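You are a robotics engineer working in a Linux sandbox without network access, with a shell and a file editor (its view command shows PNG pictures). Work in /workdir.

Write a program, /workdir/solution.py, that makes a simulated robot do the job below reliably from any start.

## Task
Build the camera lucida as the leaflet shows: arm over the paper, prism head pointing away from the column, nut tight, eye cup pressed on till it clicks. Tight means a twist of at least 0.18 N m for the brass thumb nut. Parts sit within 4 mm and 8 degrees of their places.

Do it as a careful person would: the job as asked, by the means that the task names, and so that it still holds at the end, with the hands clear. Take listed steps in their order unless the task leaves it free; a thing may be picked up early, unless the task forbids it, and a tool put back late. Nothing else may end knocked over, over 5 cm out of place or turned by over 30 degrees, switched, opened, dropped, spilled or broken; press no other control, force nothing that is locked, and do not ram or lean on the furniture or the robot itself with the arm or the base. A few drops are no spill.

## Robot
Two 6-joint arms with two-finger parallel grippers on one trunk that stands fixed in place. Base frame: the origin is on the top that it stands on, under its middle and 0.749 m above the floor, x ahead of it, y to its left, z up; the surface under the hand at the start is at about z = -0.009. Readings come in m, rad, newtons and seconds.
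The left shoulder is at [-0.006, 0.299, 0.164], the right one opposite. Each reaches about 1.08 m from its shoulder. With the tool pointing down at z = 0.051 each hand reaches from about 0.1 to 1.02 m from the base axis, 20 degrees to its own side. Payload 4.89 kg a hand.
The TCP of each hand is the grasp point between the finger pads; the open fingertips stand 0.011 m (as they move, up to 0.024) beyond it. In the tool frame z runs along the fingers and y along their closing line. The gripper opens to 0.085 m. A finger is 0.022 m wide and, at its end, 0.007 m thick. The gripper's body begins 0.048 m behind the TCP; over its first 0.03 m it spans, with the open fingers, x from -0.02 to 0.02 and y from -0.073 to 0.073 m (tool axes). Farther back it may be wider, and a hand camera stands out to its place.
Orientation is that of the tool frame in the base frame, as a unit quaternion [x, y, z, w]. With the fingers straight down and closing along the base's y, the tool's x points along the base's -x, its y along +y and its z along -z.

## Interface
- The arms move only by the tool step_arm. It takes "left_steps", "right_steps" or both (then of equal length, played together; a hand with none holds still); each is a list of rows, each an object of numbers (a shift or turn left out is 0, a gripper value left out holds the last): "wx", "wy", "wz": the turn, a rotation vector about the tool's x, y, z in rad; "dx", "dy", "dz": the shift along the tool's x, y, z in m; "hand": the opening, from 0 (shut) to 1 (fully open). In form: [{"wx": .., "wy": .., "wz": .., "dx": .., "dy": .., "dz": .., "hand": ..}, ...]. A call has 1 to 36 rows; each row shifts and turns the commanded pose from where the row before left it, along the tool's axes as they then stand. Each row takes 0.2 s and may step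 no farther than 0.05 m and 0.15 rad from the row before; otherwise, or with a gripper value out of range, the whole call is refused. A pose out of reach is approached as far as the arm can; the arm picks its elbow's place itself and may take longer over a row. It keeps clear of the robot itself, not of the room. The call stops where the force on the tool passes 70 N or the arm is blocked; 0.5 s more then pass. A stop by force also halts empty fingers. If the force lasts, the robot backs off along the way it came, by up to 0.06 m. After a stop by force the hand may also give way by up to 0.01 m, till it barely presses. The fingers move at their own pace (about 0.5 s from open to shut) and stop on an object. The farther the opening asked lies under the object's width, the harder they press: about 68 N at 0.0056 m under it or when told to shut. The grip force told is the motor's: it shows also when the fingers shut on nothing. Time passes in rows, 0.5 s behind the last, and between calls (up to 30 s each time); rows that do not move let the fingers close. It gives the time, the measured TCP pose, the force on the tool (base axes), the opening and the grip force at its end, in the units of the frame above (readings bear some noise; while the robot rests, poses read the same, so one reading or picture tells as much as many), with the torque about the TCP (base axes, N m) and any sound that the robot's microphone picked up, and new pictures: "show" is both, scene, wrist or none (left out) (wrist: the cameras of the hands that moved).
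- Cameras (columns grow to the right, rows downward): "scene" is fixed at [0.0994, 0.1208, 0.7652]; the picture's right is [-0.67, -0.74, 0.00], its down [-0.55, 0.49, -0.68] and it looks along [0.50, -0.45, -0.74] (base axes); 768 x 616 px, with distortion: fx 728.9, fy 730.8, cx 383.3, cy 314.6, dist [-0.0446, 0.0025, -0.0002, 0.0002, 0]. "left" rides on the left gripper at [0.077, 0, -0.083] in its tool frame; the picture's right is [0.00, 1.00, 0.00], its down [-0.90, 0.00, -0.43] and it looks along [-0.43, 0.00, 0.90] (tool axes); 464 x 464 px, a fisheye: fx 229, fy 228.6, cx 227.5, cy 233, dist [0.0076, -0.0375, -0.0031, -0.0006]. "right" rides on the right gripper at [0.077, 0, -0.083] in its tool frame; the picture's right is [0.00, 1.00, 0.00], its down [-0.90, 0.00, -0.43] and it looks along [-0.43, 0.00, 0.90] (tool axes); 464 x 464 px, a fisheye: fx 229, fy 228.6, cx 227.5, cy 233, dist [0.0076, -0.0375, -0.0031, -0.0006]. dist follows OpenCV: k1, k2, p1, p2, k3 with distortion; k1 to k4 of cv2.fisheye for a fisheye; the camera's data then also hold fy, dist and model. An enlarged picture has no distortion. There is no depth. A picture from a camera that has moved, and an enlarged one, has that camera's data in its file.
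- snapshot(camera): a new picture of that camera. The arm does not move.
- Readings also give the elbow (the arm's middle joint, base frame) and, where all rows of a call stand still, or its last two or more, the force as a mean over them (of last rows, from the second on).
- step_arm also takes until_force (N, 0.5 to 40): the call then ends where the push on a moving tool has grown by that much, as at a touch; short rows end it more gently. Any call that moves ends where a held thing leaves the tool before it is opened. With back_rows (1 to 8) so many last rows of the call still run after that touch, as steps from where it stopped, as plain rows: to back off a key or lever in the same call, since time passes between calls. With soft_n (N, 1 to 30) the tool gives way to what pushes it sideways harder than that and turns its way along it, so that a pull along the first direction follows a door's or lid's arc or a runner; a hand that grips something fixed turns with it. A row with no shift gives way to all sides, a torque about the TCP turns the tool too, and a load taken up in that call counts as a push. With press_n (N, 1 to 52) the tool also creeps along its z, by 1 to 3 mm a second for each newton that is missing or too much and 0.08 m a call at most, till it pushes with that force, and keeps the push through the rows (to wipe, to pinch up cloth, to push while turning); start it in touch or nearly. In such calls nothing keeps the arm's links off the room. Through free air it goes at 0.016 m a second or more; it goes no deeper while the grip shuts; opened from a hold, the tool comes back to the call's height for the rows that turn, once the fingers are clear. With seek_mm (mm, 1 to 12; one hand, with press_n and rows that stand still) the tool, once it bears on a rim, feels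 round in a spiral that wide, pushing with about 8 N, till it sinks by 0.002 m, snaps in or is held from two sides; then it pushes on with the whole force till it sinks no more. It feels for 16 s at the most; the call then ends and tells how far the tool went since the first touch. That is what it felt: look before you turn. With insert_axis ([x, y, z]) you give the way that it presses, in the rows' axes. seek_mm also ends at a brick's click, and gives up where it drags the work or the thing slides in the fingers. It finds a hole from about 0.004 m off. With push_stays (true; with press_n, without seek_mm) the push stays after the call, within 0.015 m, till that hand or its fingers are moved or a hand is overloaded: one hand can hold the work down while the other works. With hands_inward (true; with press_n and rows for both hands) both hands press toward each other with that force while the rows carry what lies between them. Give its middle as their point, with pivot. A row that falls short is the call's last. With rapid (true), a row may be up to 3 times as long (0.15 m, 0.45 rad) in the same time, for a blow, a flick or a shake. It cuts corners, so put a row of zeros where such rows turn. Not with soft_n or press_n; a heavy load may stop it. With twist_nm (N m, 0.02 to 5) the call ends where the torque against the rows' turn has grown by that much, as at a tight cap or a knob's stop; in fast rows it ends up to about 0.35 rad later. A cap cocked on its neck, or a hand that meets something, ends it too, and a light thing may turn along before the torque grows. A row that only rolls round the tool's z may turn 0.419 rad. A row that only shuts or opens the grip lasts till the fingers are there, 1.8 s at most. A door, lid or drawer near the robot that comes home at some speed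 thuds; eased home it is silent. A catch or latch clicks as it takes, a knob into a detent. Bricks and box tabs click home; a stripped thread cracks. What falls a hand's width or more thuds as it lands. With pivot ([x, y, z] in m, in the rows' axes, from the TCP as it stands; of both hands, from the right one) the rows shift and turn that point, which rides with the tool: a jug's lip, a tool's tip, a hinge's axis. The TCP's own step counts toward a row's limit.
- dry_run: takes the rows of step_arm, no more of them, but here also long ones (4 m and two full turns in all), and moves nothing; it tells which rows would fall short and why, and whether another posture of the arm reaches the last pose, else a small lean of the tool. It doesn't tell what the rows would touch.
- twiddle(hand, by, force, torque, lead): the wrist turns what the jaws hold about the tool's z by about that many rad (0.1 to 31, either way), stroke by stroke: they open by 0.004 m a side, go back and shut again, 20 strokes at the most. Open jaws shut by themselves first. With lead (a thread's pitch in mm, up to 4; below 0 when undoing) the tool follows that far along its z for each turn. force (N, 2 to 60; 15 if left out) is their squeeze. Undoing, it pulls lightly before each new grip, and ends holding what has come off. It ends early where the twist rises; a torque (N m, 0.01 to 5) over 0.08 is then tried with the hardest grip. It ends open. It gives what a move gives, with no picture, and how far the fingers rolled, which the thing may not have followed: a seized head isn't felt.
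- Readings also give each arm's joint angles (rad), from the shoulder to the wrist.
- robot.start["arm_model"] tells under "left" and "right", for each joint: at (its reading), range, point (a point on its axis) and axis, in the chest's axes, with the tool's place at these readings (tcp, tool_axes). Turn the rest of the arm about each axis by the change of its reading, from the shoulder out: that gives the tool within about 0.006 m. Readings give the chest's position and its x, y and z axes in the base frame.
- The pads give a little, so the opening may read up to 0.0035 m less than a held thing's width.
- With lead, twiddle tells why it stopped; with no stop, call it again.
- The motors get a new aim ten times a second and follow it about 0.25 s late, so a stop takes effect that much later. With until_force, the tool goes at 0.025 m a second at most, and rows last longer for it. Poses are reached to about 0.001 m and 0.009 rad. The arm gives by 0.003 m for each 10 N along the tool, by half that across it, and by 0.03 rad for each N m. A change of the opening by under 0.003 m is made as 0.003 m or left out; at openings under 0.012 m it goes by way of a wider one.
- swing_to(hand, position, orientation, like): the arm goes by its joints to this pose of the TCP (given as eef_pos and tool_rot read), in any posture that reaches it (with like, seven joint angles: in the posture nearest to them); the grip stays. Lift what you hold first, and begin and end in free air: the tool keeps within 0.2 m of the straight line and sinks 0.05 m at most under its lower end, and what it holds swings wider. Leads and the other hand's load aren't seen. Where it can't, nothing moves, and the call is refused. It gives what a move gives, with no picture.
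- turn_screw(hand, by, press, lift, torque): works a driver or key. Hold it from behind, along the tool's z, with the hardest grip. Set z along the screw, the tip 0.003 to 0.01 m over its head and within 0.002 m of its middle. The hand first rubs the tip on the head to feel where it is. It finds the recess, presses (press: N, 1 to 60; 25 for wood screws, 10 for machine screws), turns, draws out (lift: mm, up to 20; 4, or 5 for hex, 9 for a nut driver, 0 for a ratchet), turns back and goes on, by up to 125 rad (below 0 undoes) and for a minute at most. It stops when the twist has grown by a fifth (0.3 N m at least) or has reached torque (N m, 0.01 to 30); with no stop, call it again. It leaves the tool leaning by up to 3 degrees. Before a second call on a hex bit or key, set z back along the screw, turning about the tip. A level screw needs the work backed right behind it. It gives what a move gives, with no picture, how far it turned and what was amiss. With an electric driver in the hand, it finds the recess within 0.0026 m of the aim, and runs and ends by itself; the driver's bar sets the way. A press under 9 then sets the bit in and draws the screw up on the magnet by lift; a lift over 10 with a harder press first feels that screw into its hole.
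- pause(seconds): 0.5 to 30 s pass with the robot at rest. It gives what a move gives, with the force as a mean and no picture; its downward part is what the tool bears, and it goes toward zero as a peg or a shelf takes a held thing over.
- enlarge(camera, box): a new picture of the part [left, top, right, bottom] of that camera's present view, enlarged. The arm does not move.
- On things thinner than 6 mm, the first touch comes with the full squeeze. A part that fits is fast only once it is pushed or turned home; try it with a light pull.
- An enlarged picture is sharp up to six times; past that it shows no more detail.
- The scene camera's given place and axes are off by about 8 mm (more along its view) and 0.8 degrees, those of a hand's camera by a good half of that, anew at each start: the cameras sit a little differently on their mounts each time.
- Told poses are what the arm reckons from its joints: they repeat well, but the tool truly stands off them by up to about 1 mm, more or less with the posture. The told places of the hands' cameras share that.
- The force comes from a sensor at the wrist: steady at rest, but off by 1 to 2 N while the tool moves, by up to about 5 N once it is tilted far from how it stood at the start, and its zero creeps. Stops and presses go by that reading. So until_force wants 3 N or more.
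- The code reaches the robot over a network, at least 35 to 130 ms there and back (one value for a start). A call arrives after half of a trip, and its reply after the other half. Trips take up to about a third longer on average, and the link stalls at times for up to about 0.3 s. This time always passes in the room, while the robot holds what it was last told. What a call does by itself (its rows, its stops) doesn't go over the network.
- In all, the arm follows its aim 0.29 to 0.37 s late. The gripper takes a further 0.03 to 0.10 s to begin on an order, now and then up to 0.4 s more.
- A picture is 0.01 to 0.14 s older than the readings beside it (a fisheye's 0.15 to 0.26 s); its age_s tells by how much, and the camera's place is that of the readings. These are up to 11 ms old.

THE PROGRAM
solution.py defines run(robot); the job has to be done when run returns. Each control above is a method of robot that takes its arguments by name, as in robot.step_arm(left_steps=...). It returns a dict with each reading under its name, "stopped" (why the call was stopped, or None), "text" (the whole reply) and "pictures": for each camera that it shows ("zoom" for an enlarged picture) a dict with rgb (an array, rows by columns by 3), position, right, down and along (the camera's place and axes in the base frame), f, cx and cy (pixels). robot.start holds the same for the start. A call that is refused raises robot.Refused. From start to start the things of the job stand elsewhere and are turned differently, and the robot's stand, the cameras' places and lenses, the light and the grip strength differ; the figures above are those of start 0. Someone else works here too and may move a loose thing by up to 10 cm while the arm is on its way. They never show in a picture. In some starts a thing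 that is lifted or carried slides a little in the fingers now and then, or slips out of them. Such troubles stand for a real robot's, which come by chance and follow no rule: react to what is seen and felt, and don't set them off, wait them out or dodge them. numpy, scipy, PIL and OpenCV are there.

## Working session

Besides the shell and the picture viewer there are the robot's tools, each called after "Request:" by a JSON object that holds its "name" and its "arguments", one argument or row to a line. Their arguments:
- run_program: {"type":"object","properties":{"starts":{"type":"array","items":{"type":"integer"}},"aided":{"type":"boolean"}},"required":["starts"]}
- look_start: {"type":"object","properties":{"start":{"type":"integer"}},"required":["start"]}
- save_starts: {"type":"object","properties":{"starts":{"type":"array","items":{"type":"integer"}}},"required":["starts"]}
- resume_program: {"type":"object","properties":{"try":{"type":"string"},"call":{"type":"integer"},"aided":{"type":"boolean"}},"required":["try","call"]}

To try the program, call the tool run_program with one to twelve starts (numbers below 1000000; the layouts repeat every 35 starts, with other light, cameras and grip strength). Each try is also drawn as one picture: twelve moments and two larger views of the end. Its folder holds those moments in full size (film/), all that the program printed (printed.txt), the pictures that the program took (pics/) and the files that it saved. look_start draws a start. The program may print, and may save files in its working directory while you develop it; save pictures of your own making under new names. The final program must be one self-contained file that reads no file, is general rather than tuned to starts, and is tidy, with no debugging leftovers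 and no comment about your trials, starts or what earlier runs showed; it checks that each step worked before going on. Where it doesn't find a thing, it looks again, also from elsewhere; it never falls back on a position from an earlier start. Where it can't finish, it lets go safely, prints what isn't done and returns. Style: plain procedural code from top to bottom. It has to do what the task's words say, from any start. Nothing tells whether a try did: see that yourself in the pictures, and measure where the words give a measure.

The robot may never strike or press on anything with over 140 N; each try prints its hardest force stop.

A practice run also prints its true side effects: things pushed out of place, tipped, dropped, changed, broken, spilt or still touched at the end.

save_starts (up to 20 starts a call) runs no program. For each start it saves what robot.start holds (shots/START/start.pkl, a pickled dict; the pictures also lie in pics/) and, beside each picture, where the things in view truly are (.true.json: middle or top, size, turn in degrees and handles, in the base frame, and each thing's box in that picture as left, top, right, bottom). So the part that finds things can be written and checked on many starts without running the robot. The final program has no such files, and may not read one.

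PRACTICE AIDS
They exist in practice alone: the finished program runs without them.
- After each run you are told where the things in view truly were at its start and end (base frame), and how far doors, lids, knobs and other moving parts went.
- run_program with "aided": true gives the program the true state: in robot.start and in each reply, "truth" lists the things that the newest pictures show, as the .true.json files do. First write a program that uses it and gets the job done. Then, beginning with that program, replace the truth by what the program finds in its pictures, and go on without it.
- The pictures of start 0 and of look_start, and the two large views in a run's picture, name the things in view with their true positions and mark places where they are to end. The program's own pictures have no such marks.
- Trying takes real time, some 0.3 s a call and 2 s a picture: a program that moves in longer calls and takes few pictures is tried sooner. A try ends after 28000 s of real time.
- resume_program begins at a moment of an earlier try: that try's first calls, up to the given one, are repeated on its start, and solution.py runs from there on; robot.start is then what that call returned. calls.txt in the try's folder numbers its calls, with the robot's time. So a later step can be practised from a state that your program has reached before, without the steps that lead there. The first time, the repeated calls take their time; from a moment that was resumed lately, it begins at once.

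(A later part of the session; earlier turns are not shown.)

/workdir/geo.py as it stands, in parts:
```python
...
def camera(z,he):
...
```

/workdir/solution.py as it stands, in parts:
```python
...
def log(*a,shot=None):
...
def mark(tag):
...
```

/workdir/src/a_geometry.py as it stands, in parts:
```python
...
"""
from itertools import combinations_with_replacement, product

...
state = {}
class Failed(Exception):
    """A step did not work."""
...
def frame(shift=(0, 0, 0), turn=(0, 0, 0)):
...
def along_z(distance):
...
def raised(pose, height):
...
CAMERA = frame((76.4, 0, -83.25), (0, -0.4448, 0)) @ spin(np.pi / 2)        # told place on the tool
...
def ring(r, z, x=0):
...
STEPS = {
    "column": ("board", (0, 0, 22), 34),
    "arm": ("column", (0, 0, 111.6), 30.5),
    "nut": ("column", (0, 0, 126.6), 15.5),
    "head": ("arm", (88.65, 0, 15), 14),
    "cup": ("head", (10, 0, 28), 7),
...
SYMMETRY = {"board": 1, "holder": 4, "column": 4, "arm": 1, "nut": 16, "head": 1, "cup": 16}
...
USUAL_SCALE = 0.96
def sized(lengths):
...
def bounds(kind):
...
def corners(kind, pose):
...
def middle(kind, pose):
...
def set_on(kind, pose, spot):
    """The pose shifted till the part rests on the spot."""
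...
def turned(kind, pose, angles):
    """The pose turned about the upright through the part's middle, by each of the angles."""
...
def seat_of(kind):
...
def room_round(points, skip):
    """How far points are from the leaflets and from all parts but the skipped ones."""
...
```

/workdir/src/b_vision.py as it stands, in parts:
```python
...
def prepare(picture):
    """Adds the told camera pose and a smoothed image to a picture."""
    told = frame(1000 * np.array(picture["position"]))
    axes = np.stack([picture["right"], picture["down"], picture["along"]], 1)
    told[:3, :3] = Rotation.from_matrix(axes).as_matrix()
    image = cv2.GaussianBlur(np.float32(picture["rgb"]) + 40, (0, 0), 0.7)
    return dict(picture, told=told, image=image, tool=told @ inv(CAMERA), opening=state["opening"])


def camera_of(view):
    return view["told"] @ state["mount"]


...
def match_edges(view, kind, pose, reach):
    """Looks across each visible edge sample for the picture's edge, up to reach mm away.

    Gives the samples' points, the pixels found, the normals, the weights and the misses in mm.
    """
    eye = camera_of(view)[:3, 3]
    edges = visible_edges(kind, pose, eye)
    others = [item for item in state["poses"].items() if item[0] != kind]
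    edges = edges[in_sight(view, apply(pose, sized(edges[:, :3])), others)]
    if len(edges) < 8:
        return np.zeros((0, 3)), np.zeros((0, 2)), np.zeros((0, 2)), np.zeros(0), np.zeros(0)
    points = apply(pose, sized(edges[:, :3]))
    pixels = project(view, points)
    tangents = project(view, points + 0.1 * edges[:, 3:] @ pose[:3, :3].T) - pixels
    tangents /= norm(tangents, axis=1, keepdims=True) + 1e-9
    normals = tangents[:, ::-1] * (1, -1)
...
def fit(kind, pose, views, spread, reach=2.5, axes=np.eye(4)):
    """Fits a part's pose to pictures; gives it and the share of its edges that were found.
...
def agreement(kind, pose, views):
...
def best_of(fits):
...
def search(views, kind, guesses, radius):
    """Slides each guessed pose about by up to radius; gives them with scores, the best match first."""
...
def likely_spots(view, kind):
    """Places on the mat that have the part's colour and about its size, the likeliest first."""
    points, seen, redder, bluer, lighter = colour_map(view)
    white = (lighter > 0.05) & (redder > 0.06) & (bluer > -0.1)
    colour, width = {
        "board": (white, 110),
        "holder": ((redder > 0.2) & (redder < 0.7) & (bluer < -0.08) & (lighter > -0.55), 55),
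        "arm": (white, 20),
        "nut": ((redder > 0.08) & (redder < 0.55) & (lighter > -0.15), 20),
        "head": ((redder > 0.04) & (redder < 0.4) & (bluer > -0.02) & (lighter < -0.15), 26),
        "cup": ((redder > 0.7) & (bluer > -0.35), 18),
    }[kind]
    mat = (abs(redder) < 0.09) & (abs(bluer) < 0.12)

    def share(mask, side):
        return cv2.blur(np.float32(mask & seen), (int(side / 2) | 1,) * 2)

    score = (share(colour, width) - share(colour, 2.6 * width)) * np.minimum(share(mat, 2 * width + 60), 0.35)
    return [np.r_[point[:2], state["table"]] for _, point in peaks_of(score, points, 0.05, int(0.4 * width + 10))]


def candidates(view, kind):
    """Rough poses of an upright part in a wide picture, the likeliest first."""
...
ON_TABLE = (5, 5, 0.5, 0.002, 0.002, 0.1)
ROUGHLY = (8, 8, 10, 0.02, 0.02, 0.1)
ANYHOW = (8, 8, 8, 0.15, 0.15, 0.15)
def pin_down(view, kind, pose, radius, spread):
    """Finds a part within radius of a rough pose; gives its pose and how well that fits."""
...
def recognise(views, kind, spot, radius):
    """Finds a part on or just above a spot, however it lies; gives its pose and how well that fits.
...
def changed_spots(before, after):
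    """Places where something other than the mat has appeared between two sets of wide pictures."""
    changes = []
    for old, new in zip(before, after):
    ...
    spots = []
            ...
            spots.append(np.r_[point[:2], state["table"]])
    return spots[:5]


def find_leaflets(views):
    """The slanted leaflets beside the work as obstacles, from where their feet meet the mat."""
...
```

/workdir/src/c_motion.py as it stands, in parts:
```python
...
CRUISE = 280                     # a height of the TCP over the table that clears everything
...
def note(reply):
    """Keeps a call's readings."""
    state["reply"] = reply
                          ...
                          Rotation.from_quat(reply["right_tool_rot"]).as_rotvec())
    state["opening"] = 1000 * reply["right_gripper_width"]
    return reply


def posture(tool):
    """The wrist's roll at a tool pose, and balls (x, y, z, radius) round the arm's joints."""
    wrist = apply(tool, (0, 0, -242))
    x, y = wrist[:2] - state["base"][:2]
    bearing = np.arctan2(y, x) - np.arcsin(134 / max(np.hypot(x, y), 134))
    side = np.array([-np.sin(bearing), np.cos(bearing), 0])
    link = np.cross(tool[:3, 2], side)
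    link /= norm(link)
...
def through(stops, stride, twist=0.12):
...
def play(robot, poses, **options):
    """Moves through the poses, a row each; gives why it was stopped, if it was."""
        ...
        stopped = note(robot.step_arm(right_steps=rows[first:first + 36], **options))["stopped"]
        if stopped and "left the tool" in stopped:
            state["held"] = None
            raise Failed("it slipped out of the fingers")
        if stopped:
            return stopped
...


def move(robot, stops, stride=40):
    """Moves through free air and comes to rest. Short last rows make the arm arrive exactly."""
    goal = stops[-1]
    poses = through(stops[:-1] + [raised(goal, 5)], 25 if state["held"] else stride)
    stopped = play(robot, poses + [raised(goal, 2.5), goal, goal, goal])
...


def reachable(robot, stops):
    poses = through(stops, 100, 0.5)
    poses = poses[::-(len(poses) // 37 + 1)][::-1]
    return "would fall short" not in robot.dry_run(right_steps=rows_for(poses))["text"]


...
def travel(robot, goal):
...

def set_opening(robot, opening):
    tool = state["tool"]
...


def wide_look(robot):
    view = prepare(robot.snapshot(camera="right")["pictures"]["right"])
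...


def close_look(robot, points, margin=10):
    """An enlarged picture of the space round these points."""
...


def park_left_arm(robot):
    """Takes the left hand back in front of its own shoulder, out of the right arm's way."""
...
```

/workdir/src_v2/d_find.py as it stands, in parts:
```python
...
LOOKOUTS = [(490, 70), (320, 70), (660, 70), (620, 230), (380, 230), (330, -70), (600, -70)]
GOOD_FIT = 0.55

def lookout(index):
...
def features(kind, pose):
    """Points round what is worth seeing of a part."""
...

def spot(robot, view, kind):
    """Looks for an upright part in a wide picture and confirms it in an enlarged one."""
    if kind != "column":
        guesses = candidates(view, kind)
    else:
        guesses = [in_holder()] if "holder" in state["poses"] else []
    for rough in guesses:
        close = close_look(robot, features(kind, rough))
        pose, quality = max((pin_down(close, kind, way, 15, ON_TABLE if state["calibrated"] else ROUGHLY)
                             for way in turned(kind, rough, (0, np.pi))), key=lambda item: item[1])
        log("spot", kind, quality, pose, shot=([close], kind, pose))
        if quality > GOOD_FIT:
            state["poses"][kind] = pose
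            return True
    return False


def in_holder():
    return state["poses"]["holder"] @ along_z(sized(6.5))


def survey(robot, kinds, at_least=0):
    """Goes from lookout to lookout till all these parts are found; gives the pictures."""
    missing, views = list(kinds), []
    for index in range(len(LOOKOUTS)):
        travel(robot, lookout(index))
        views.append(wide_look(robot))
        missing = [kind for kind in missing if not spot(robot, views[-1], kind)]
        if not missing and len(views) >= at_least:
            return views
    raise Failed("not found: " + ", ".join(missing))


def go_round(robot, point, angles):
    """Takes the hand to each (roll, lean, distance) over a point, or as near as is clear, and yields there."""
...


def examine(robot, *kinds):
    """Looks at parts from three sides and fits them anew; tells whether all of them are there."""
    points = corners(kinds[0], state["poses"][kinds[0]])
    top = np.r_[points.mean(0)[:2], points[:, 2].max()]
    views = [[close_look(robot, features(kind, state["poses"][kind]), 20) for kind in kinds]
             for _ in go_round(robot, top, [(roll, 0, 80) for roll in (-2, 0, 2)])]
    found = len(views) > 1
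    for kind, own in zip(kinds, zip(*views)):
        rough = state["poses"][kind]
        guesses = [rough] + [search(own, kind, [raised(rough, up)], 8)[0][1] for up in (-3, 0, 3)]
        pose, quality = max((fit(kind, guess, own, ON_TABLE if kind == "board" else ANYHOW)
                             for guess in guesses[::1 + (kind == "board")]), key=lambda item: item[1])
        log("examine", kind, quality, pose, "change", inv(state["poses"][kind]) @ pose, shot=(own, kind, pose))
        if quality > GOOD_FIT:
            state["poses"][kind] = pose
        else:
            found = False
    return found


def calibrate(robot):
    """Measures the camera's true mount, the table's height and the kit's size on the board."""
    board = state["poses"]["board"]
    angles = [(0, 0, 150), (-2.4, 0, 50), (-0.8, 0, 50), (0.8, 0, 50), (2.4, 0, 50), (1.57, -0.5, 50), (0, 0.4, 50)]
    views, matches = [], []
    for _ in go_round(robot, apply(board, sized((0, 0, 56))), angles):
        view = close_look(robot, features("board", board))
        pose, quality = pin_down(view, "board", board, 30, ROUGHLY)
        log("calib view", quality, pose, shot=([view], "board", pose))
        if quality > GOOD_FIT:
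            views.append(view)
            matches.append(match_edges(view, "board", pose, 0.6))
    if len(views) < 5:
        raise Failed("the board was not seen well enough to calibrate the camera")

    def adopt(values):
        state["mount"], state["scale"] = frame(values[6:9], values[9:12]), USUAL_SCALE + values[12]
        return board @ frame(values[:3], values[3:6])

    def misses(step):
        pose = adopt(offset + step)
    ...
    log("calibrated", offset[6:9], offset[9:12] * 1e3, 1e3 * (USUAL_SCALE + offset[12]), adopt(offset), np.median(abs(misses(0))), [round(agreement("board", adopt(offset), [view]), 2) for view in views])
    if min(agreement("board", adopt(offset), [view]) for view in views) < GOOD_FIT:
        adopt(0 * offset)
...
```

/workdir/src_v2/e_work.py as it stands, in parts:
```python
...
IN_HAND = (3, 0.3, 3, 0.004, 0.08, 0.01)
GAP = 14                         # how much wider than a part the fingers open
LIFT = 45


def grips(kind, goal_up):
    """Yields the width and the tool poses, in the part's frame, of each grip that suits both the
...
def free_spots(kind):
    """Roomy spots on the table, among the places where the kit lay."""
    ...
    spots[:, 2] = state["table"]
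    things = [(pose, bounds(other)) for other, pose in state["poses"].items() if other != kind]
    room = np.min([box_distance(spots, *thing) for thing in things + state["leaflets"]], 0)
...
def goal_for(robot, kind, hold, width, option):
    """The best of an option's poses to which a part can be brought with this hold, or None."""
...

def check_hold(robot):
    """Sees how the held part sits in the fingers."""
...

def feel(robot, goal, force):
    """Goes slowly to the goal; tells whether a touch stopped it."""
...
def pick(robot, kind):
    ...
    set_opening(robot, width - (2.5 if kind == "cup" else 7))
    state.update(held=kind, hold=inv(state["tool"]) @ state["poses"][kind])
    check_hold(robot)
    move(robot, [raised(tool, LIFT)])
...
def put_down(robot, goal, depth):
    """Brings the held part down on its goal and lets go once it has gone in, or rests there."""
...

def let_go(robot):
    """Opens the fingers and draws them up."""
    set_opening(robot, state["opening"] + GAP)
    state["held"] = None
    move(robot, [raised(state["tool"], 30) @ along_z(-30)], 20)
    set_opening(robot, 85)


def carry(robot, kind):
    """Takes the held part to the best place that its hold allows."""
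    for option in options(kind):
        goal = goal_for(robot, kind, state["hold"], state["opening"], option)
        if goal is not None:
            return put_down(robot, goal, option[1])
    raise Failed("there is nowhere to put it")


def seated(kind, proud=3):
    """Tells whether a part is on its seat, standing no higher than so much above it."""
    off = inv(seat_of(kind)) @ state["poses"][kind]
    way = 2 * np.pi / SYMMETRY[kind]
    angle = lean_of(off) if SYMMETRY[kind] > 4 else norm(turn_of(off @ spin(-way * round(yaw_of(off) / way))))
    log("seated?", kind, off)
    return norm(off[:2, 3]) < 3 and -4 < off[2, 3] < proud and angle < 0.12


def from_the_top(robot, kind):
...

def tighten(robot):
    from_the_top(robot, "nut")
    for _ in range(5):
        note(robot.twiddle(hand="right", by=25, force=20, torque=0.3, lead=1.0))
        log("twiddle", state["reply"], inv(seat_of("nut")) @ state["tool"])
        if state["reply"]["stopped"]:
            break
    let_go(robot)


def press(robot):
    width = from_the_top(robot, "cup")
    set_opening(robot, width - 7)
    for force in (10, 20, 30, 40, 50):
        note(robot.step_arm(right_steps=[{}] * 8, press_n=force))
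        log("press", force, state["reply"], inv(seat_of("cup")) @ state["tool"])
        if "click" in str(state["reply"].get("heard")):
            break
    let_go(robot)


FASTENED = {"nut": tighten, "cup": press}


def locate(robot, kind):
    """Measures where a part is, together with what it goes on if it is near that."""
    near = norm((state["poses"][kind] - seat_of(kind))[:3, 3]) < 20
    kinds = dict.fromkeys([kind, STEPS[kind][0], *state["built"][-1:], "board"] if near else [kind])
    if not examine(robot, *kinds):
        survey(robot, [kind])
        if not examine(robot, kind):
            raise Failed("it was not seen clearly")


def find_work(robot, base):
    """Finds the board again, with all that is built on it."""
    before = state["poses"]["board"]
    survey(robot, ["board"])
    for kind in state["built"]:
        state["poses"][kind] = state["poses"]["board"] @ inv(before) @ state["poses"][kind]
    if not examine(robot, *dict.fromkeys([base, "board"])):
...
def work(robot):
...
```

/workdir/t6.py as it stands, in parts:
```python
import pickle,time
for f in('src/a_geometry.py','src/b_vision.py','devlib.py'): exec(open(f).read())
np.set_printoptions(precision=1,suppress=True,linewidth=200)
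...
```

```bash
cd /workdir && python3 - <<'EOF'
def sub(p,pairs):
    s=open(p).read()
    for a,b in pairs:
        if isinstance(a,tuple):
            i=s.index(a[0]); j=s.index(a[1],i) if a[1] else len(s); s=s[:i]+b+s[j:]
        else:
            assert a in s,a; s=s.replace(a,b)
    open(p,'w').write(s)
open('edit.py','w').write('''def sub(p,pairs):
    p=[f for f in __import__("glob").glob("src/*.py") if f[4]==p][0]
    s=open(p).read()
    for a,b in pairs:
        if isinstance(a,tuple):
            i=s.index(a[0]); j=s.index(a[1],i) if a[1] else len(s); s=s[:i]+b+s[j:]
        else:
            assert a in s,a; s=s.replace(a,b)
    open(p,"w").write(s)
''')
sub('src/b_vision.py',[
(('    """Adds the told camera','\n\ndef camera_of'),'''    """Adds a smoothed image to a picture, with the poses of camera, hand and load as it was taken."""
    told = frame(1000 * np.array(picture["position"]))
    axes = np.stack([picture["right"], picture["down"], picture["along"]], 1)
    told[:3, :3] = Rotation.from_matrix(axes).as_matrix()
    image = cv2.GaussianBlur(np.float32(picture["rgb"]) + 40, (0, 0), 0.7)
    tool = told @ inv(CAMERA)
    load = {state["held"]: tool @ state["hold"]} if state["held"] else {}
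    return dict(picture, told=told, image=image, tool=tool, opening=state["opening"], load=load)
'''),
('for item in state["poses"].items() if item[0] != kind]','for item in {**state["poses"], **view["load"]}.items() if item[0] != kind]'),
])
sub('src/c_motion.py',[
('''    state["opening"] = 1000 * reply["right_gripper_width"]
    return reply
''','''    state["opening"] = 1000 * reply["right_gripper_width"]
    if any(sound in str(reply.get("heard")) for sound in ("click", "snap")):
        state["clicked"] = True
    if state["held"] and ("left the tool" in str(reply["stopped"]) or reply["right_grip_force"] < 3):
        kind, last = state["held"], state["tool"] @ state["hold"]
        state["poses"][kind] = min(state["poses"][kind], seat_of(kind), key=lambda pose: norm((pose - last)[:3, 3]))
        state["held"] = None
        log("slip", reply)
        raise Failed("it slipped out of the fingers")
    return reply
'''),
('''"""Keeps a call's readings."""''','''"""Keeps a call's readings. A load that is gone is first sought at the nearer end of its way."""'''),
('''        if stopped and "left the tool" in stopped:
            state["held"] = None
            raise Failed("it slipped out of the fingers")
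''',''),
(('    poses = through(stops[:-1] + [raised','\n\ndef reachable'),'''    for way in (stops[:-1], []):
        poses = through(way + [raised(goal, 5)], 25 if state["held"] else stride)
        stopped = play(robot, poses + [raised(goal, 2.5), goal, goal, goal])
        if stopped:
            raise Failed(f"the arm was stopped ({stopped})")
        if norm(state["tool"][:3, 3] - goal[:3, 3]) < 4:
            return
    raise Failed("the arm did not arrive")
'''),
('''def set_opening(''','''def eased(give):
    """The tool's pose, shifted along the force on it by so many mm for each newton on each axis."""
    return frame(np.multiply(state["reply"]["right_contact_force"], give)) @ state["tool"]


def set_opening('''),
])
sub('src/d_find.py',[
(('def spot(','def go_round'),'''def spot(robot, view, kind):
    """Looks for an upright part in a wide picture and confirms it in an enlarged one.

    The holder counts as found only with the column standing in it.
    """
    for rough in [state["poses"]["holder"] @ along_z(sized(6.5))] if kind == "column" else candidates(view, kind):
        close = close_look(robot, features(kind, rough))
        pose, quality = best_of(pin_down(close, kind, way, 15, ON_TABLE if state["calibrated"] else ROUGHLY)
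                                for way in turned(kind, rough, (0, np.pi)[:1 + (SYMMETRY[kind] == 1)]))
        log("spot", kind, quality, pose, shot=([close], kind, pose))
        if quality > GOOD_FIT:
            state["poses"][kind] = pose
            if kind != "holder" or spot(robot, view, "column"):
                return True
            del state["poses"][kind]
    return False


def wide_look(robot, index):
    travel(robot, lookout(index))
    return prepare(robot.snapshot(camera="right")["pictures"]["right"])


def survey(robot, kinds, at_least=0):
    """Goes from lookout to lookout till all these parts are found; gives the pictures and what is missing."""
    missing, views = list(kinds), []
    while len(views) < (len(LOOKOUTS) if missing else at_least):
        views.append(wide_look(robot, len(views)))
        missing = [kind for kind in missing if not spot(robot, views[-1], kind)]
    return views, missing


'''),
(('def examine(','def calibrate'),'''def examine(robot, *kinds):
    """Looks at parts from three sides and fits them anew; gives those that are not in their places."""
    points = corners(kinds[0], state["poses"][kinds[0]])
    top = np.r_[points.mean(0)[:2], points[:, 2].max()]
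    views = [[close_look(robot, features(kind, state["poses"][kind]), 20) for kind in kinds]
             for _ in go_round(robot, top, [(roll, 0, 80) for roll in THREE_SIDES])]
    missing = list(kinds)
    for kind, own in zip(kinds, zip(*views)):
        rough = state["poses"][kind]
        heights, spread = ([0], ON_TABLE) if kind == "board" else ([-3, 0, 3], ANYHOW)
        guesses = [rough] + [search(own, kind, [raised(rough, height)], 8)[0][1] for height in heights]
        pose, quality = best_of(fit(kind, guess, own, spread) for guess in guesses)
        log("examine", kind, quality, pose, "change", inv(state["poses"][kind]) @ pose, shot=(own, kind, pose))
        if quality > GOOD_FIT and len(own) > 1:
            state["poses"][kind] = pose
            missing.remove(kind)
    return missing


def hunt(robot, kind):
    """Seeks a lost part: where the table has changed, where it was, at its seat, and by its colour."""
    last = np.r_[middle(kind, state["poses"].pop(kind, seat_of(kind)))[:2], state["table"]]
    views, _ = survey(robot, [], 3)
    changes = changed_spots(state["before"], views)
    by_colour = (place for index in range(len(LOOKOUTS)) for place in likely_spots(wide_look(robot, index), kind)[:2])
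    extent, tried = norm(np.ptp(bounds(kind), axis=0)), []
    for place in chain(changes[:2], [last, seat_of(kind)[:3, 3]], changes[2:], by_colour):
        if all(norm(place - other) > 20 for other in tried):
            tried.append(place)
            points = ring(extent / 2 + 45, 15)["edges"][0][:, :3] + place
            views = [close_look(robot, points)
                     for _ in go_round(robot, place, [(roll, 0, 100 + 0.7 * extent) for roll in THREE_SIDES])]
            pose, quality = recognise(views, kind, place, 45) if len(views) > 1 else (None, 0)
            log("hunt", kind, place, quality, pose, shot=(views, kind, pose) if quality else None)
            if quality > GOOD_FIT:
                state["poses"][kind] = pose
                if not examine(robot, kind):
                    return
                del state["poses"][kind]
    raise Failed("it was not found")


def find_work(robot):
    """Finds the board again, with all that is built on it."""
    before = state["poses"]["board"]
    built = {kind: inv(before) @ state["poses"][kind] for kind in state["built"]}
    if survey(robot, ["board"])[1]:
        raise Failed("the board was not found")
    state["poses"].update({kind: state["poses"]["board"] @ pose for kind, pose in built.items()})
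    missing = examine(robot, *reversed(built), "board")
    if missing:
        raise Failed("not seen in place: " + ", ".join(missing))


def locate(robot, kind):
    """Measures where a part is; near its seat, together with the work."""
    known = kind in state["poses"]
    near = known and norm((state["poses"][kind] - seat_of(kind))[:3, 3]) < 20
    kinds = dict.fromkeys([kind, STEPS[kind][0], *state["built"][-1:], "board"] if near else [kind])
    missing = examine(robot, *kinds) if known else [kind]
    if kind in missing:
        hunt(robot, kind)
    if missing:
        find_work(robot)


'''),
('GOOD_FIT = 0.55','THREE_SIDES = (-2, 0, 2)         # rolls of the wrist\nGOOD_FIT = 0.55'),
('''    if min(agreement("board", adopt(offset), [view]) for view in views) < GOOD_FIT:''','''    if min(agreement("board", adopt(offset), [view]) for view in views) < 0.4:'''),
])
sub('src/c_motion.py',[(('def wide_look(','def close_look'),'')])
sub('src/a_geometry.py',[('import combinations_with','import chain, combinations_with')])
sub('src/b_vision.py',[('''    white = (lighter > 0.05) & (redder > 0.06) & (bluer > -0.1)
''','''    white = (lighter > 0.05) & (redder > 0.06) & (bluer > -0.1)
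    brass = (redder > 0.08) & (redder < 0.55) & (lighter > -0.15)
'''),('''        "arm": (white, 20),
        "nut": ((redder > 0.08) & (redder < 0.55) & (lighter > -0.15), 20),''','''        "column": (brass, 14),
        "arm": (white, 20),
        "nut": (brass, 20),''')])
sub('src/e_work.py',[
(('    things = [(pose, bounds(other))','    return spots['),'''    merit = np.minimum(room_round(spots, [kind]), 110) - norm(spots[:, :2] - lookout(0)[:2, 3], axis=1) / 5
'''),
(('def check_hold(','def feel('),'''def see_hold(robot):
    """Measures how the held part sits in the fingers; tells whether it was seen there."""
    kind = state["held"]
    view = close_look(robot, corners(kind, state["tool"] @ state["hold"]), 20)
    tool, fits = view["tool"], []
    for x, z, tilt in product((0, -4, 4), (0, 4, 8), (0, -0.15, 0.15)):
        fits.append(fit(kind, tool @ frame((x, 0, z), (0, tilt, 0)) @ state["hold"], [view], IN_HAND, axes=tool))
        if fits[0][1] > 0.8:
            break
    pose, quality = best_of(fits)
    log("hold", kind, quality, fits[0][1], "opening", state["opening"], "change", inv(tool) @ pose @ inv(state["hold"]), shot=([view], kind, pose))
    if quality > 0.5:
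        state["hold"] = inv(tool) @ pose
    return quality > 0.5


def check_hold(robot):
    if not see_hold(robot):
        raise Failed("it is not in the fingers as it should be")


'''),
('''    state.update(held=kind, hold=inv(state["tool"]) @ state["poses"][kind])
''','''    state.update(held=kind, hold=inv(state["tool"]) @ state["poses"][kind], clicked=False)
'''),
(('def let_go(','def carry('),'''def let_go(robot):
    """Stops pushing, opens the fingers and draws them away."""
    if norm(state["reply"]["right_contact_force"]) > 7:
        play(robot, through([eased((0.12, 0.12, 0.27))], 4))
    state["held"] = None
    set_opening(robot, state["opening"] + GAP)
    move(robot, [raised(state["tool"], 30) @ along_z(-30)], 20)
    set_opening(robot, 85)


def put_away(robot):
    """Lowers the held part on a free spot till it touches, however it sits in the fingers."""
    kind = state["held"]
    for free in free_spots(kind):
        rests = turned(kind, set_on(kind, state["tool"] @ state["hold"], free), np.radians(range(0, 360, 30)))
        goal = goal_for(robot, kind, state["hold"], state["opening"], (rests, 0, np.pi))
        if goal is not None:
            travel(robot, raised(goal, 30) @ inv(state["hold"]))
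            feel(robot, raised(state["tool"], -40), 5)
            state["poses"][kind] = goal
            return let_go(robot)
    raise Failed("there is nowhere to put it")


'''),
('''            return put_down(robot, goal, option[1])
    raise Failed("there is nowhere to put it")''','''            return put_down(robot, goal, option[1])
    return put_away(robot)'''),
(('def tighten(',None),'''def tighten(robot):
    """Runs the nut down till the wrist feels the twist asked for."""
    from_the_top(robot, "nut")
    for _ in range(6):
        stopped = note(robot.twiddle(hand="right", by=25, force=20, torque=TWIST, lead=1.0))["stopped"]
        log("twiddle", state["reply"], inv(seat_of("nut")) @ state["tool"])
        if stopped:
            break
    let_go(robot)
    if "torque asked for" not in str(stopped):
        raise Failed(f"it did not get tight ({stopped})")


def press(robot):
    """Presses the cup down, harder and harder, till it clicks."""
    if not state["clicked"]:
        set_opening(robot, from_the_top(robot, "cup") - 7)
        for force in (10, 20, 30, 40, 48, 52, 52):
            play(robot, [eased((0.15, 0.15, 0))] * 8, press_n=force)
            log("press", force, state["reply"], inv(seat_of("cup")) @ state["tool"])
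            if state["clicked"]:
                break
        let_go(robot)
    if not state["clicked"]:
        raise Failed("it did not click")


FASTENED = {"nut": tighten, "cup": press}


# ---------------------------------------------------------------- the job

def mount(robot, kind):
    """Brings a part to its seat, by way of other rests where it lies badly, and fastens it."""
    for _ in range(5):
        if not state["held"]:
            locate(robot, kind)
            if seated(kind, 10 if kind in FASTENED else 3):
                break
            pick(robot, kind)
        carry(robot, kind)
    else:
        raise Failed("it did not go into place")
    if kind in FASTENED:
        mark("fasten " + kind)
        FASTENED[kind](robot)
        state["poses"][kind] = seat_of(kind)
        locate(robot, kind)
        if not seated(kind):
            raise Failed("it is not down on its seat")


def back_off(robot):
    """Gets the hand clear after a mishap, and rid of a load that sits in it in an unknown way."""
    note(robot.pause(seconds=0.5))
    move(robot, [raised(state["tool"], np.clip(state["table"] + CRUISE - state["tool"][2, 3], 0, 60))], 20)
    if not state["held"]:
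        set_opening(robot, 85)
    elif not see_hold(robot):
        put_away(robot)


def get_ready(robot):
    """Finds the leaflets and the kit, and calibrates the camera."""
    views, missing = survey(robot, ["board", "holder"], 3)
    if "board" in missing:
        raise Failed("the board was not found")
    state["leaflets"] = find_leaflets(views)
    calibrate(robot)
    survey(robot, ["holder", "arm", "nut", "head", "cup"])
    state["places"] = [middle(*item) for item in state["poses"].items()]
    state["far end"] = np.max(state["places"], 0)[0]


def add_part(robot, kind, again):
    """One step of the leaflet. Pictures taken before it help to find the part if it is lost."""
    if not again:
        state["before"], _ = survey(robot, [], 3)
    elif state["held"]:
        find_work(robot)
    mount(robot, kind)
    state["built"].append(kind)


def build(robot):
    """Takes the steps in their order, and tries each again when it fails."""
    for step in ["getting ready", *STEPS]:
        mark(step)
        for attempt in range(TRIES):
            try:
                if attempt:
                    back_off(robot)
                if step in STEPS:
                    add_part(robot, step, attempt)
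                else:
                    get_ready(robot)
                break
            except (Failed, robot.Refused) as trouble:
                print(f"{step}: {trouble}")
                log("FAILED", step, str(trouble), state["tool"])
                mark("failed")
        else:
            return


def run(robot):
    shoulder = np.add(robot.start["chest position"], robot.start["arm_model"]["right"]["point"][0])
    state.clear()
    state.update({"poses": {}, "leaflets": [], "built": [], "before": [], "held": None, "clicked": False,
                  "mount": np.eye(4), "scale": USUAL_SCALE, "table": -5.0, "calibrated": False,
                  "lens": robot.start["pictures"]["right"], "base": 1000 * shoulder, "far end": np.inf})
    note(robot.start)
    try:
        park_left_arm(robot)
        move(robot, [raised(state["tool"], max(350 - state["tool"][2, 3], 0)), raised(lookout(0), 70)])
        build(robot)
        back_off(robot)
        if state["held"]:
            put_away(robot)
        travel(robot, lookout(0))
    except (Failed, robot.Refused) as trouble:
        print(trouble)
    undone = [kind for kind in STEPS if kind not in state["built"]]
    print("Not done: " + ", ".join(undone) if undone else "The camera lucida is built.")
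'''),
('LIFT = 45\n','LIFT = 45\nTWIST = 0.3                      # N m, with a margin over the 0.18 that counts as tight\nTRIES = 10\n'),
])
EOF
cat > rdev.py <<'EOF'
# development: give up early when a part is not found twice
_hunt=hunt
def hunt(robot,kind):
    try: _hunt(robot,kind)
    except Failed as e:
        log('FAILED hunt',kind,str(e)); mark('failed')
        if 'not found' in str(e): raise SystemExit
        raise
__run=run
def run(robot):
    try: __run(robot)
    except SystemExit: print('gave up')
    except Exception:
        import traceback; t=traceback.format_exc(); log('FAILED',t); print(t[-300:])
EOF
python3 build.py rdev.py && python3 -m pyflakes solution.py 2>/dev/null | head
```

```text
(no output)
```

Request:
{"name": "run_program", "arguments": {
  "starts": [3,4,5,6,7,9,10,11],
  "aided": true
}}

```text
start 3: the program ran to its end; ended at 878 s after 408 calls; force stops 0; side effects: none; picture: runs/019_start3/film.png
truly, at the start (base frame, m): lucida board middle [0.566, -0.324, 0.02], turned 17.0 degrees; brass column middle [0.763, -0.289, 0.066], turned -178.0 degrees; prism arm middle [0.541, -0.125, 0.007], turned -122.0 degrees; prism head middle [0.388, -0.346, 0.01], turned 42.0 degrees; brass thumb nut middle [0.399, -0.423, 0.001], turned -54.0 degrees; eye cup middle [0.364, -0.255, 0.001], turned 76.0 degrees; leaflet middle [0.592, -0.547, 0.134], turned -170.0 degrees
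truly, at the end (base frame, m): lucida board middle [0.573, -0.249, 0.02], turned 15.0 degrees; brass column middle [0.493, -0.271, 0.081], turned -165.0 degrees; prism arm middle [0.53, -0.261, 0.133], turned 15.0 degrees; prism head middle [0.574, -0.25, 0.149], turned 15.0 degrees; brass thumb nut middle [0.494, -0.271, 0.141], turned -32.0 degrees; eye cup middle [0.583, -0.247, 0.167], turned 76.0 degrees; leaflet middle [0.592, -0.547, 0.134], turned -170.0 degrees; column holder middle [0.763, -0.289, 0.006], turned -178.0 degrees
getting ready: the board was not seen well enough to calibrate the camera
The camera lucida is built.

start 4: the program ran to its end; ended at 882 s after 417 calls; force stops 0; side effects: none; picture: runs/019_start4/film.png
truly, at the start (base frame, m): lucida board middle [0.414, -0.398, 0.018], turned -17.0 degrees; brass column middle [0.68, -0.554, 0.066], turned 168.0 degrees; prism arm middle [0.733, -0.412, 0.005], turned -110.0 degrees; prism head middle [0.257, -0.247, 0.008], turned -90.0 degrees; brass thumb nut middle [0.244, -0.359, -0.002], turned 40.0 degrees; eye cup middle [0.269, -0.307, -0.001], turned -152.0 degrees; leaflet middle [0.377, -0.704, 0.128], turned 166.0 degrees; column holder middle [0.68, -0.554, 0.004], turned 168.0 degrees; grid pane middle [0.829, -0.528, 0.046], turned -99.0 degrees
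truly, at the end (base frame, m): lucida board middle [0.407, -0.42, 0.018], turned -32.0 degrees; brass column middle [0.334, -0.374, 0.082], turned 148.0 degrees; prism arm middle [0.368, -0.395, 0.136], turned -32.0 degrees; prism head middle [0.408, -0.42, 0.153], turned -32.0 degrees; brass thumb nut middle [0.335, -0.374, 0.145], turned 158.0 degrees; eye cup middle [0.416, -0.425, 0.172], turned 104.0 degrees; column holder middle [0.68, -0.554, 0.004], turned 168.0 degrees; black thumb nut middle [0.816, -0.384, -0.002], turned 171.0 degrees; grid pane middle [0.829, -0.528, 0.046], turned -99.0 degrees; pane holder middle [0.827, -0.528, 0.002], turned 171.0 degrees; black thumb nut middle [0.878, -0.405, -0.002], turned 171.0 degrees; leaflet middle [0.377, -0.704, 0.128], turned 166.0 degrees
The camera lucida is built.

start 5: the program ran to its end; ended at 1978 s after 964 calls; force stops 0; side effects: none; picture: runs/019_start5/film.png
truly, at the start (base frame, m): lucida board middle [0.47, -0.448, 0.018], turned 174.0 degrees; brass column middle [0.664, -0.481, 0.064], turned 157.0 degrees; prism arm middle [0.62, -0.331, 0.005], turned 12.0 degrees; prism head middle [0.509, -0.324, 0.008], turned 88.0 degrees; brass thumb nut middle [0.627, -0.403, -0.001], turned 18.0 degrees; eye cup middle [0.25, -0.338, 0.0], turned 24.0 degrees; leaflet middle [0.414, -0.695, 0.119], turned 163.0 degrees; column holder middle [0.664, -0.481, 0.005], turned 157.0 degrees; grid pane middle [0.844, -0.51, 0.053], turned -100.0 degrees; pane holder middle [0.842, -0.509, 0.004], turned 170.0 degrees; black thumb nut middle [0.831, -0.366, -0.001], turned 170.0 degrees
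truly, at the end (base frame, m): lucida board middle [0.47, -0.448, 0.018], turned 174.0 degrees; brass column middle [0.552, -0.457, 0.079], turned 174.0 degrees; prism arm middle [0.578, -0.34, 0.005], turned 10.0 degrees; prism head middle [0.505, -0.324, 0.008], turned 91.0 degrees; brass thumb nut middle [0.627, -0.403, -0.001], turned 18.0 degrees; eye cup middle [0.25, -0.338, 0.0], turned 24.0 degrees; column holder middle [0.664, -0.481, 0.005], turned 157.0 degrees; black thumb nut middle [0.831, -0.366, -0.001], turned 170.0 degrees; grid pane middle [0.844, -0.51, 0.053], turned -100.0 degrees; leaflet middle [0.414, -0.695, 0.119], turned 163.0 degrees; pane holder middle [0.842, -0.509, 0.004], turned 170.0 degrees; black thumb nut middle [0.894, -0.386, -0.001], turned 170.0 degrees
arm: it slipped out of the fingers
arm: the arm was stopped (stopped in row 3 (right hand): the arm was blocked (forearm on something outside); the commanded pose is now the measured one)
arm: it did not go into place
arm: it slipped out of the fingers
arm: the arm was stopped (stopped in row 3 (right hand): the arm was blocked (forearm on something outside); the commanded pose is now the measured one)
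arm: it slipped out of the fingers
arm: it did not go into place
arm: it slipped out of the fingers
arm: it slipped out of the fingers
arm: it slipped out of the fingers
Not done: arm, nut, head, cup

start 6: the program ran to its end; ended at 1020 s after 319 calls; force stops 0; side effects: none; picture: runs/019_start6/film.png
truly, at the start (base frame, m): lucida board middle [0.304, -0.37, 0.021], turned 94.0 degrees; brass column middle [0.546, -0.398, 0.068], turned -162.0 degrees; prism arm middle [0.66, -0.325, 0.008], turned 132.0 degrees; prism head middle [0.556, -0.291, 0.011], turned 139.0 degrees; brass thumb nut middle [0.443, -0.418, 0.002], turned -29.0 degrees; eye cup middle [0.185, -0.333, 0.003], turned 34.0 degrees; leaflet middle [0.429, -0.696, 0.136], turned -176.0 degrees; column holder middle [0.546, -0.398, 0.008], turned -162.0 degrees; grid pane middle [0.784, -0.451, 0.049], turned -92.0 degrees; pane holder middle [0.783, -0.451, 0.006], turned 178.0 degrees; black thumb nut middle [0.753, -0.309, 0.002], turned 178.0 degrees
truly, at the end (base frame, m): lucida board middle [0.304, -0.37, 0.021], turned 94.0 degrees; brass column middle [0.309, -0.453, 0.083], turned -176.0 degrees; prism arm middle [0.655, -0.316, 0.045], turned 120.0 degrees; prism head middle [0.556, -0.291, 0.011], turned 139.0 degrees; brass thumb nut middle [0.443, -0.418, 0.002], turned -29.0 degrees; eye cup middle [0.185, -0.333, 0.003], turned 34.0 degrees; grid pane middle [0.784, -0.451, 0.049], turned -92.0 degrees; pane holder middle [0.783, -0.451, 0.006], turned 178.0 degrees; column holder middle [0.546, -0.398, 0.008], turned -162.0 degrees; black thumb nut middle [0.753, -0.309, 0.002], turned 178.0 degrees; black thumb nut middle [0.818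, -0.322, 0.002], turned 178.0 degrees; leaflet middle [0.429, -0.696, 0.136], turned -176.0 degrees; leaflet middle [0.948, -0.691, 0.136], turned 178.0 degrees; grid frame base middle [0.958, -0.437, 0.006], turned 178.0 degrees; top rail middle [0.963, -0.313, 0.002], turned 180.0 degrees
arm: it slipped out of the fingers
gave up

start 7: the program ran to its end; ended at 903 s after 405 calls; force stops 0; side effects: none; picture: runs/019_start7/film.png
truly, at the start (base frame, m): lucida board middle [0.582, -0.329, 0.024], turned -166.0 degrees; brass column middle [0.773, -0.23, 0.072], turned -168.0 degrees; prism arm middle [0.778, -0.103, 0.01], turned -97.0 degrees; prism head middle [0.315, -0.166, 0.013], turned 29.0 degrees; brass thumb nut middle [0.551, -0.163, 0.004], turned -29.0 degrees; eye cup middle [0.629, -0.151, 0.005], turned -111.0 degrees; leaflet middle [0.539, -0.547, 0.12], turned -169.0 degrees
truly, at the end (base frame, m): lucida board middle [0.582, -0.329, 0.024], turned -166.0 degrees; brass column middle [0.665, -0.308, 0.088], turned -166.0 degrees; prism arm middle [0.627, -0.318, 0.142], turned -166.0 degrees; prism head middle [0.58, -0.331, 0.159], turned -165.0 degrees; brass thumb nut middle [0.664, -0.309, 0.151], turned 20.0 degrees; eye cup middle [0.571, -0.333, 0.178], turned -112.0 degrees; leaflet middle [0.539, -0.547, 0.12], turned -169.0 degrees; column holder middle [0.773, -0.23, 0.01], turned -168.0 degrees
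head: it slipped out of the fingers
The camera lucida is built.

start 9: the program ran to its end; ended at 1083 s after 459 calls; force stops 0; side effects: none; picture: runs/019_start9/film.png
truly, at the start (base frame, m): lucida board middle [0.385, -0.522, 0.018], turned -17.0 degrees; brass column middle [0.554, -0.615, 0.063], turned -166.0 degrees; prism arm middle [0.642, -0.354, 0.006], turned 168.0 degrees; prism head middle [0.198, -0.446, 0.008], turned -72.0 degrees; brass thumb nut middle [0.444, -0.383, 0.0], turned 97.0 degrees; eye cup middle [0.519, -0.388, 0.0], turned 68.0 degrees; leaflet middle [0.377, -0.79, 0.136], turned 158.0 degrees
truly, at the end (base frame, m): lucida board middle [0.382, -0.523, 0.018], turned -19.0 degrees; brass column middle [0.306, -0.497, 0.078], turned -109.0 degrees; prism arm middle [0.341, -0.509, 0.129], turned -19.0 degrees; prism head middle [0.383, -0.524, 0.145], turned -18.0 degrees; brass thumb nut middle [0.306, -0.497, 0.137], turned -5.0 degrees; eye cup middle [0.392, -0.527, 0.162], turned 132.0 degrees; black thumb nut middle [0.757, -0.454, 0.0], turned 167.0 degrees; column holder middle [0.554, -0.615, 0.005], turned -166.0 degrees; grid pane middle [0.763, -0.598, 0.049], turned -103.0 degrees; black thumb nut middle [0.818, -0.477, 0.0], turned 167.0 degrees; pane holder middle [0.761, -0.598, 0.004], turned 167.0 degrees
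cup: it slipped out of the fingers
cup: it slipped out of the fingers
cup: it slipped out of the fingers
The camera lucida is built.

start 10: the program ran to its end; ended at 892 s after 418 calls; force stops 0; side effects: none; picture: runs/019_start10/film.png
truly, at the start (base frame, m): lucida board middle [0.582, -0.32, 0.026], turned -83.0 degrees; brass column middle [0.746, -0.352, 0.073], turned 161.0 degrees; prism arm middle [0.757, -0.177, 0.014], turned -155.0 degrees; prism head middle [0.338, -0.237, 0.016], turned 52.0 degrees; brass thumb nut middle [0.609, -0.143, 0.007], turned 175.0 degrees; eye cup middle [0.438, -0.264, 0.008], turned 95.0 degrees; leaflet middle [0.55, -0.565, 0.139], turned -176.0 degrees
truly, at the end (base frame, m): lucida board middle [0.587, -0.284, 0.026], turned -86.0 degrees; brass column middle [0.581, -0.201, 0.088], turned -176.0 degrees; prism arm middle [0.583, -0.24, 0.141], turned -88.0 degrees; prism head middle [0.584, -0.286, 0.157], turned -88.0 degrees; brass thumb nut middle [0.581, -0.202, 0.149], turned 15.0 degrees; eye cup middle [0.584, -0.296, 0.175], turned 14.0 degrees; leaflet middle [0.55, -0.565, 0.139], turned -176.0 degrees; column holder middle [0.746, -0.352, 0.013], turned 161.0 degrees; grid pane middle [0.913, -0.314, 0.061], turned -83.0 degrees; black thumb nut middle [0.859, -0.179, 0.007], turned -173.0 degrees
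getting ready: the pictures of the board do not agree
The camera lucida is built.

start 11: the program ran to its end; ended at 948 s after 435 calls; force stops 0; side effects: none; picture: runs/019_start11/film.png
truly, at the start (base frame, m): lucida board middle [0.529, -0.33, 0.024], turned -162.0 degrees; brass column middle [0.699, -0.238, 0.069], turned -149.0 degrees; prism arm middle [0.646, -0.13, 0.011], turned -110.0 degrees; prism head middle [0.553, -0.174, 0.014], turned 68.0 degrees; brass thumb nut middle [0.805, -0.29, 0.005], turned 73.0 degrees; eye cup middle [0.481, -0.162, 0.005], turned 175.0 degrees; leaflet middle [0.661, -0.56, 0.13], turned -176.0 degrees; column holder middle [0.699, -0.238, 0.01], turned -149.0 degrees
truly, at the end (base frame, m): lucida board middle [0.523, -0.316, 0.024], turned -172.0 degrees; brass column middle [0.604, -0.306, 0.084], turned -172.0 degrees; prism arm middle [0.567, -0.311, 0.135], turned -173.0 degrees; prism head middle [0.522, -0.317, 0.152], turned -172.0 degrees; brass thumb nut middle [0.603, -0.306, 0.144], turned -171.0 degrees; eye cup middle [0.513, -0.318, 0.169], turned 173.0 degrees; leaflet middle [0.661, -0.56, 0.13], turned -176.0 degrees; column holder middle [0.699, -0.238, 0.01], turned -149.0 degrees
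nut: it slipped out of the fingers
cup: it slipped out of the fingers
The camera lucida is built.
```

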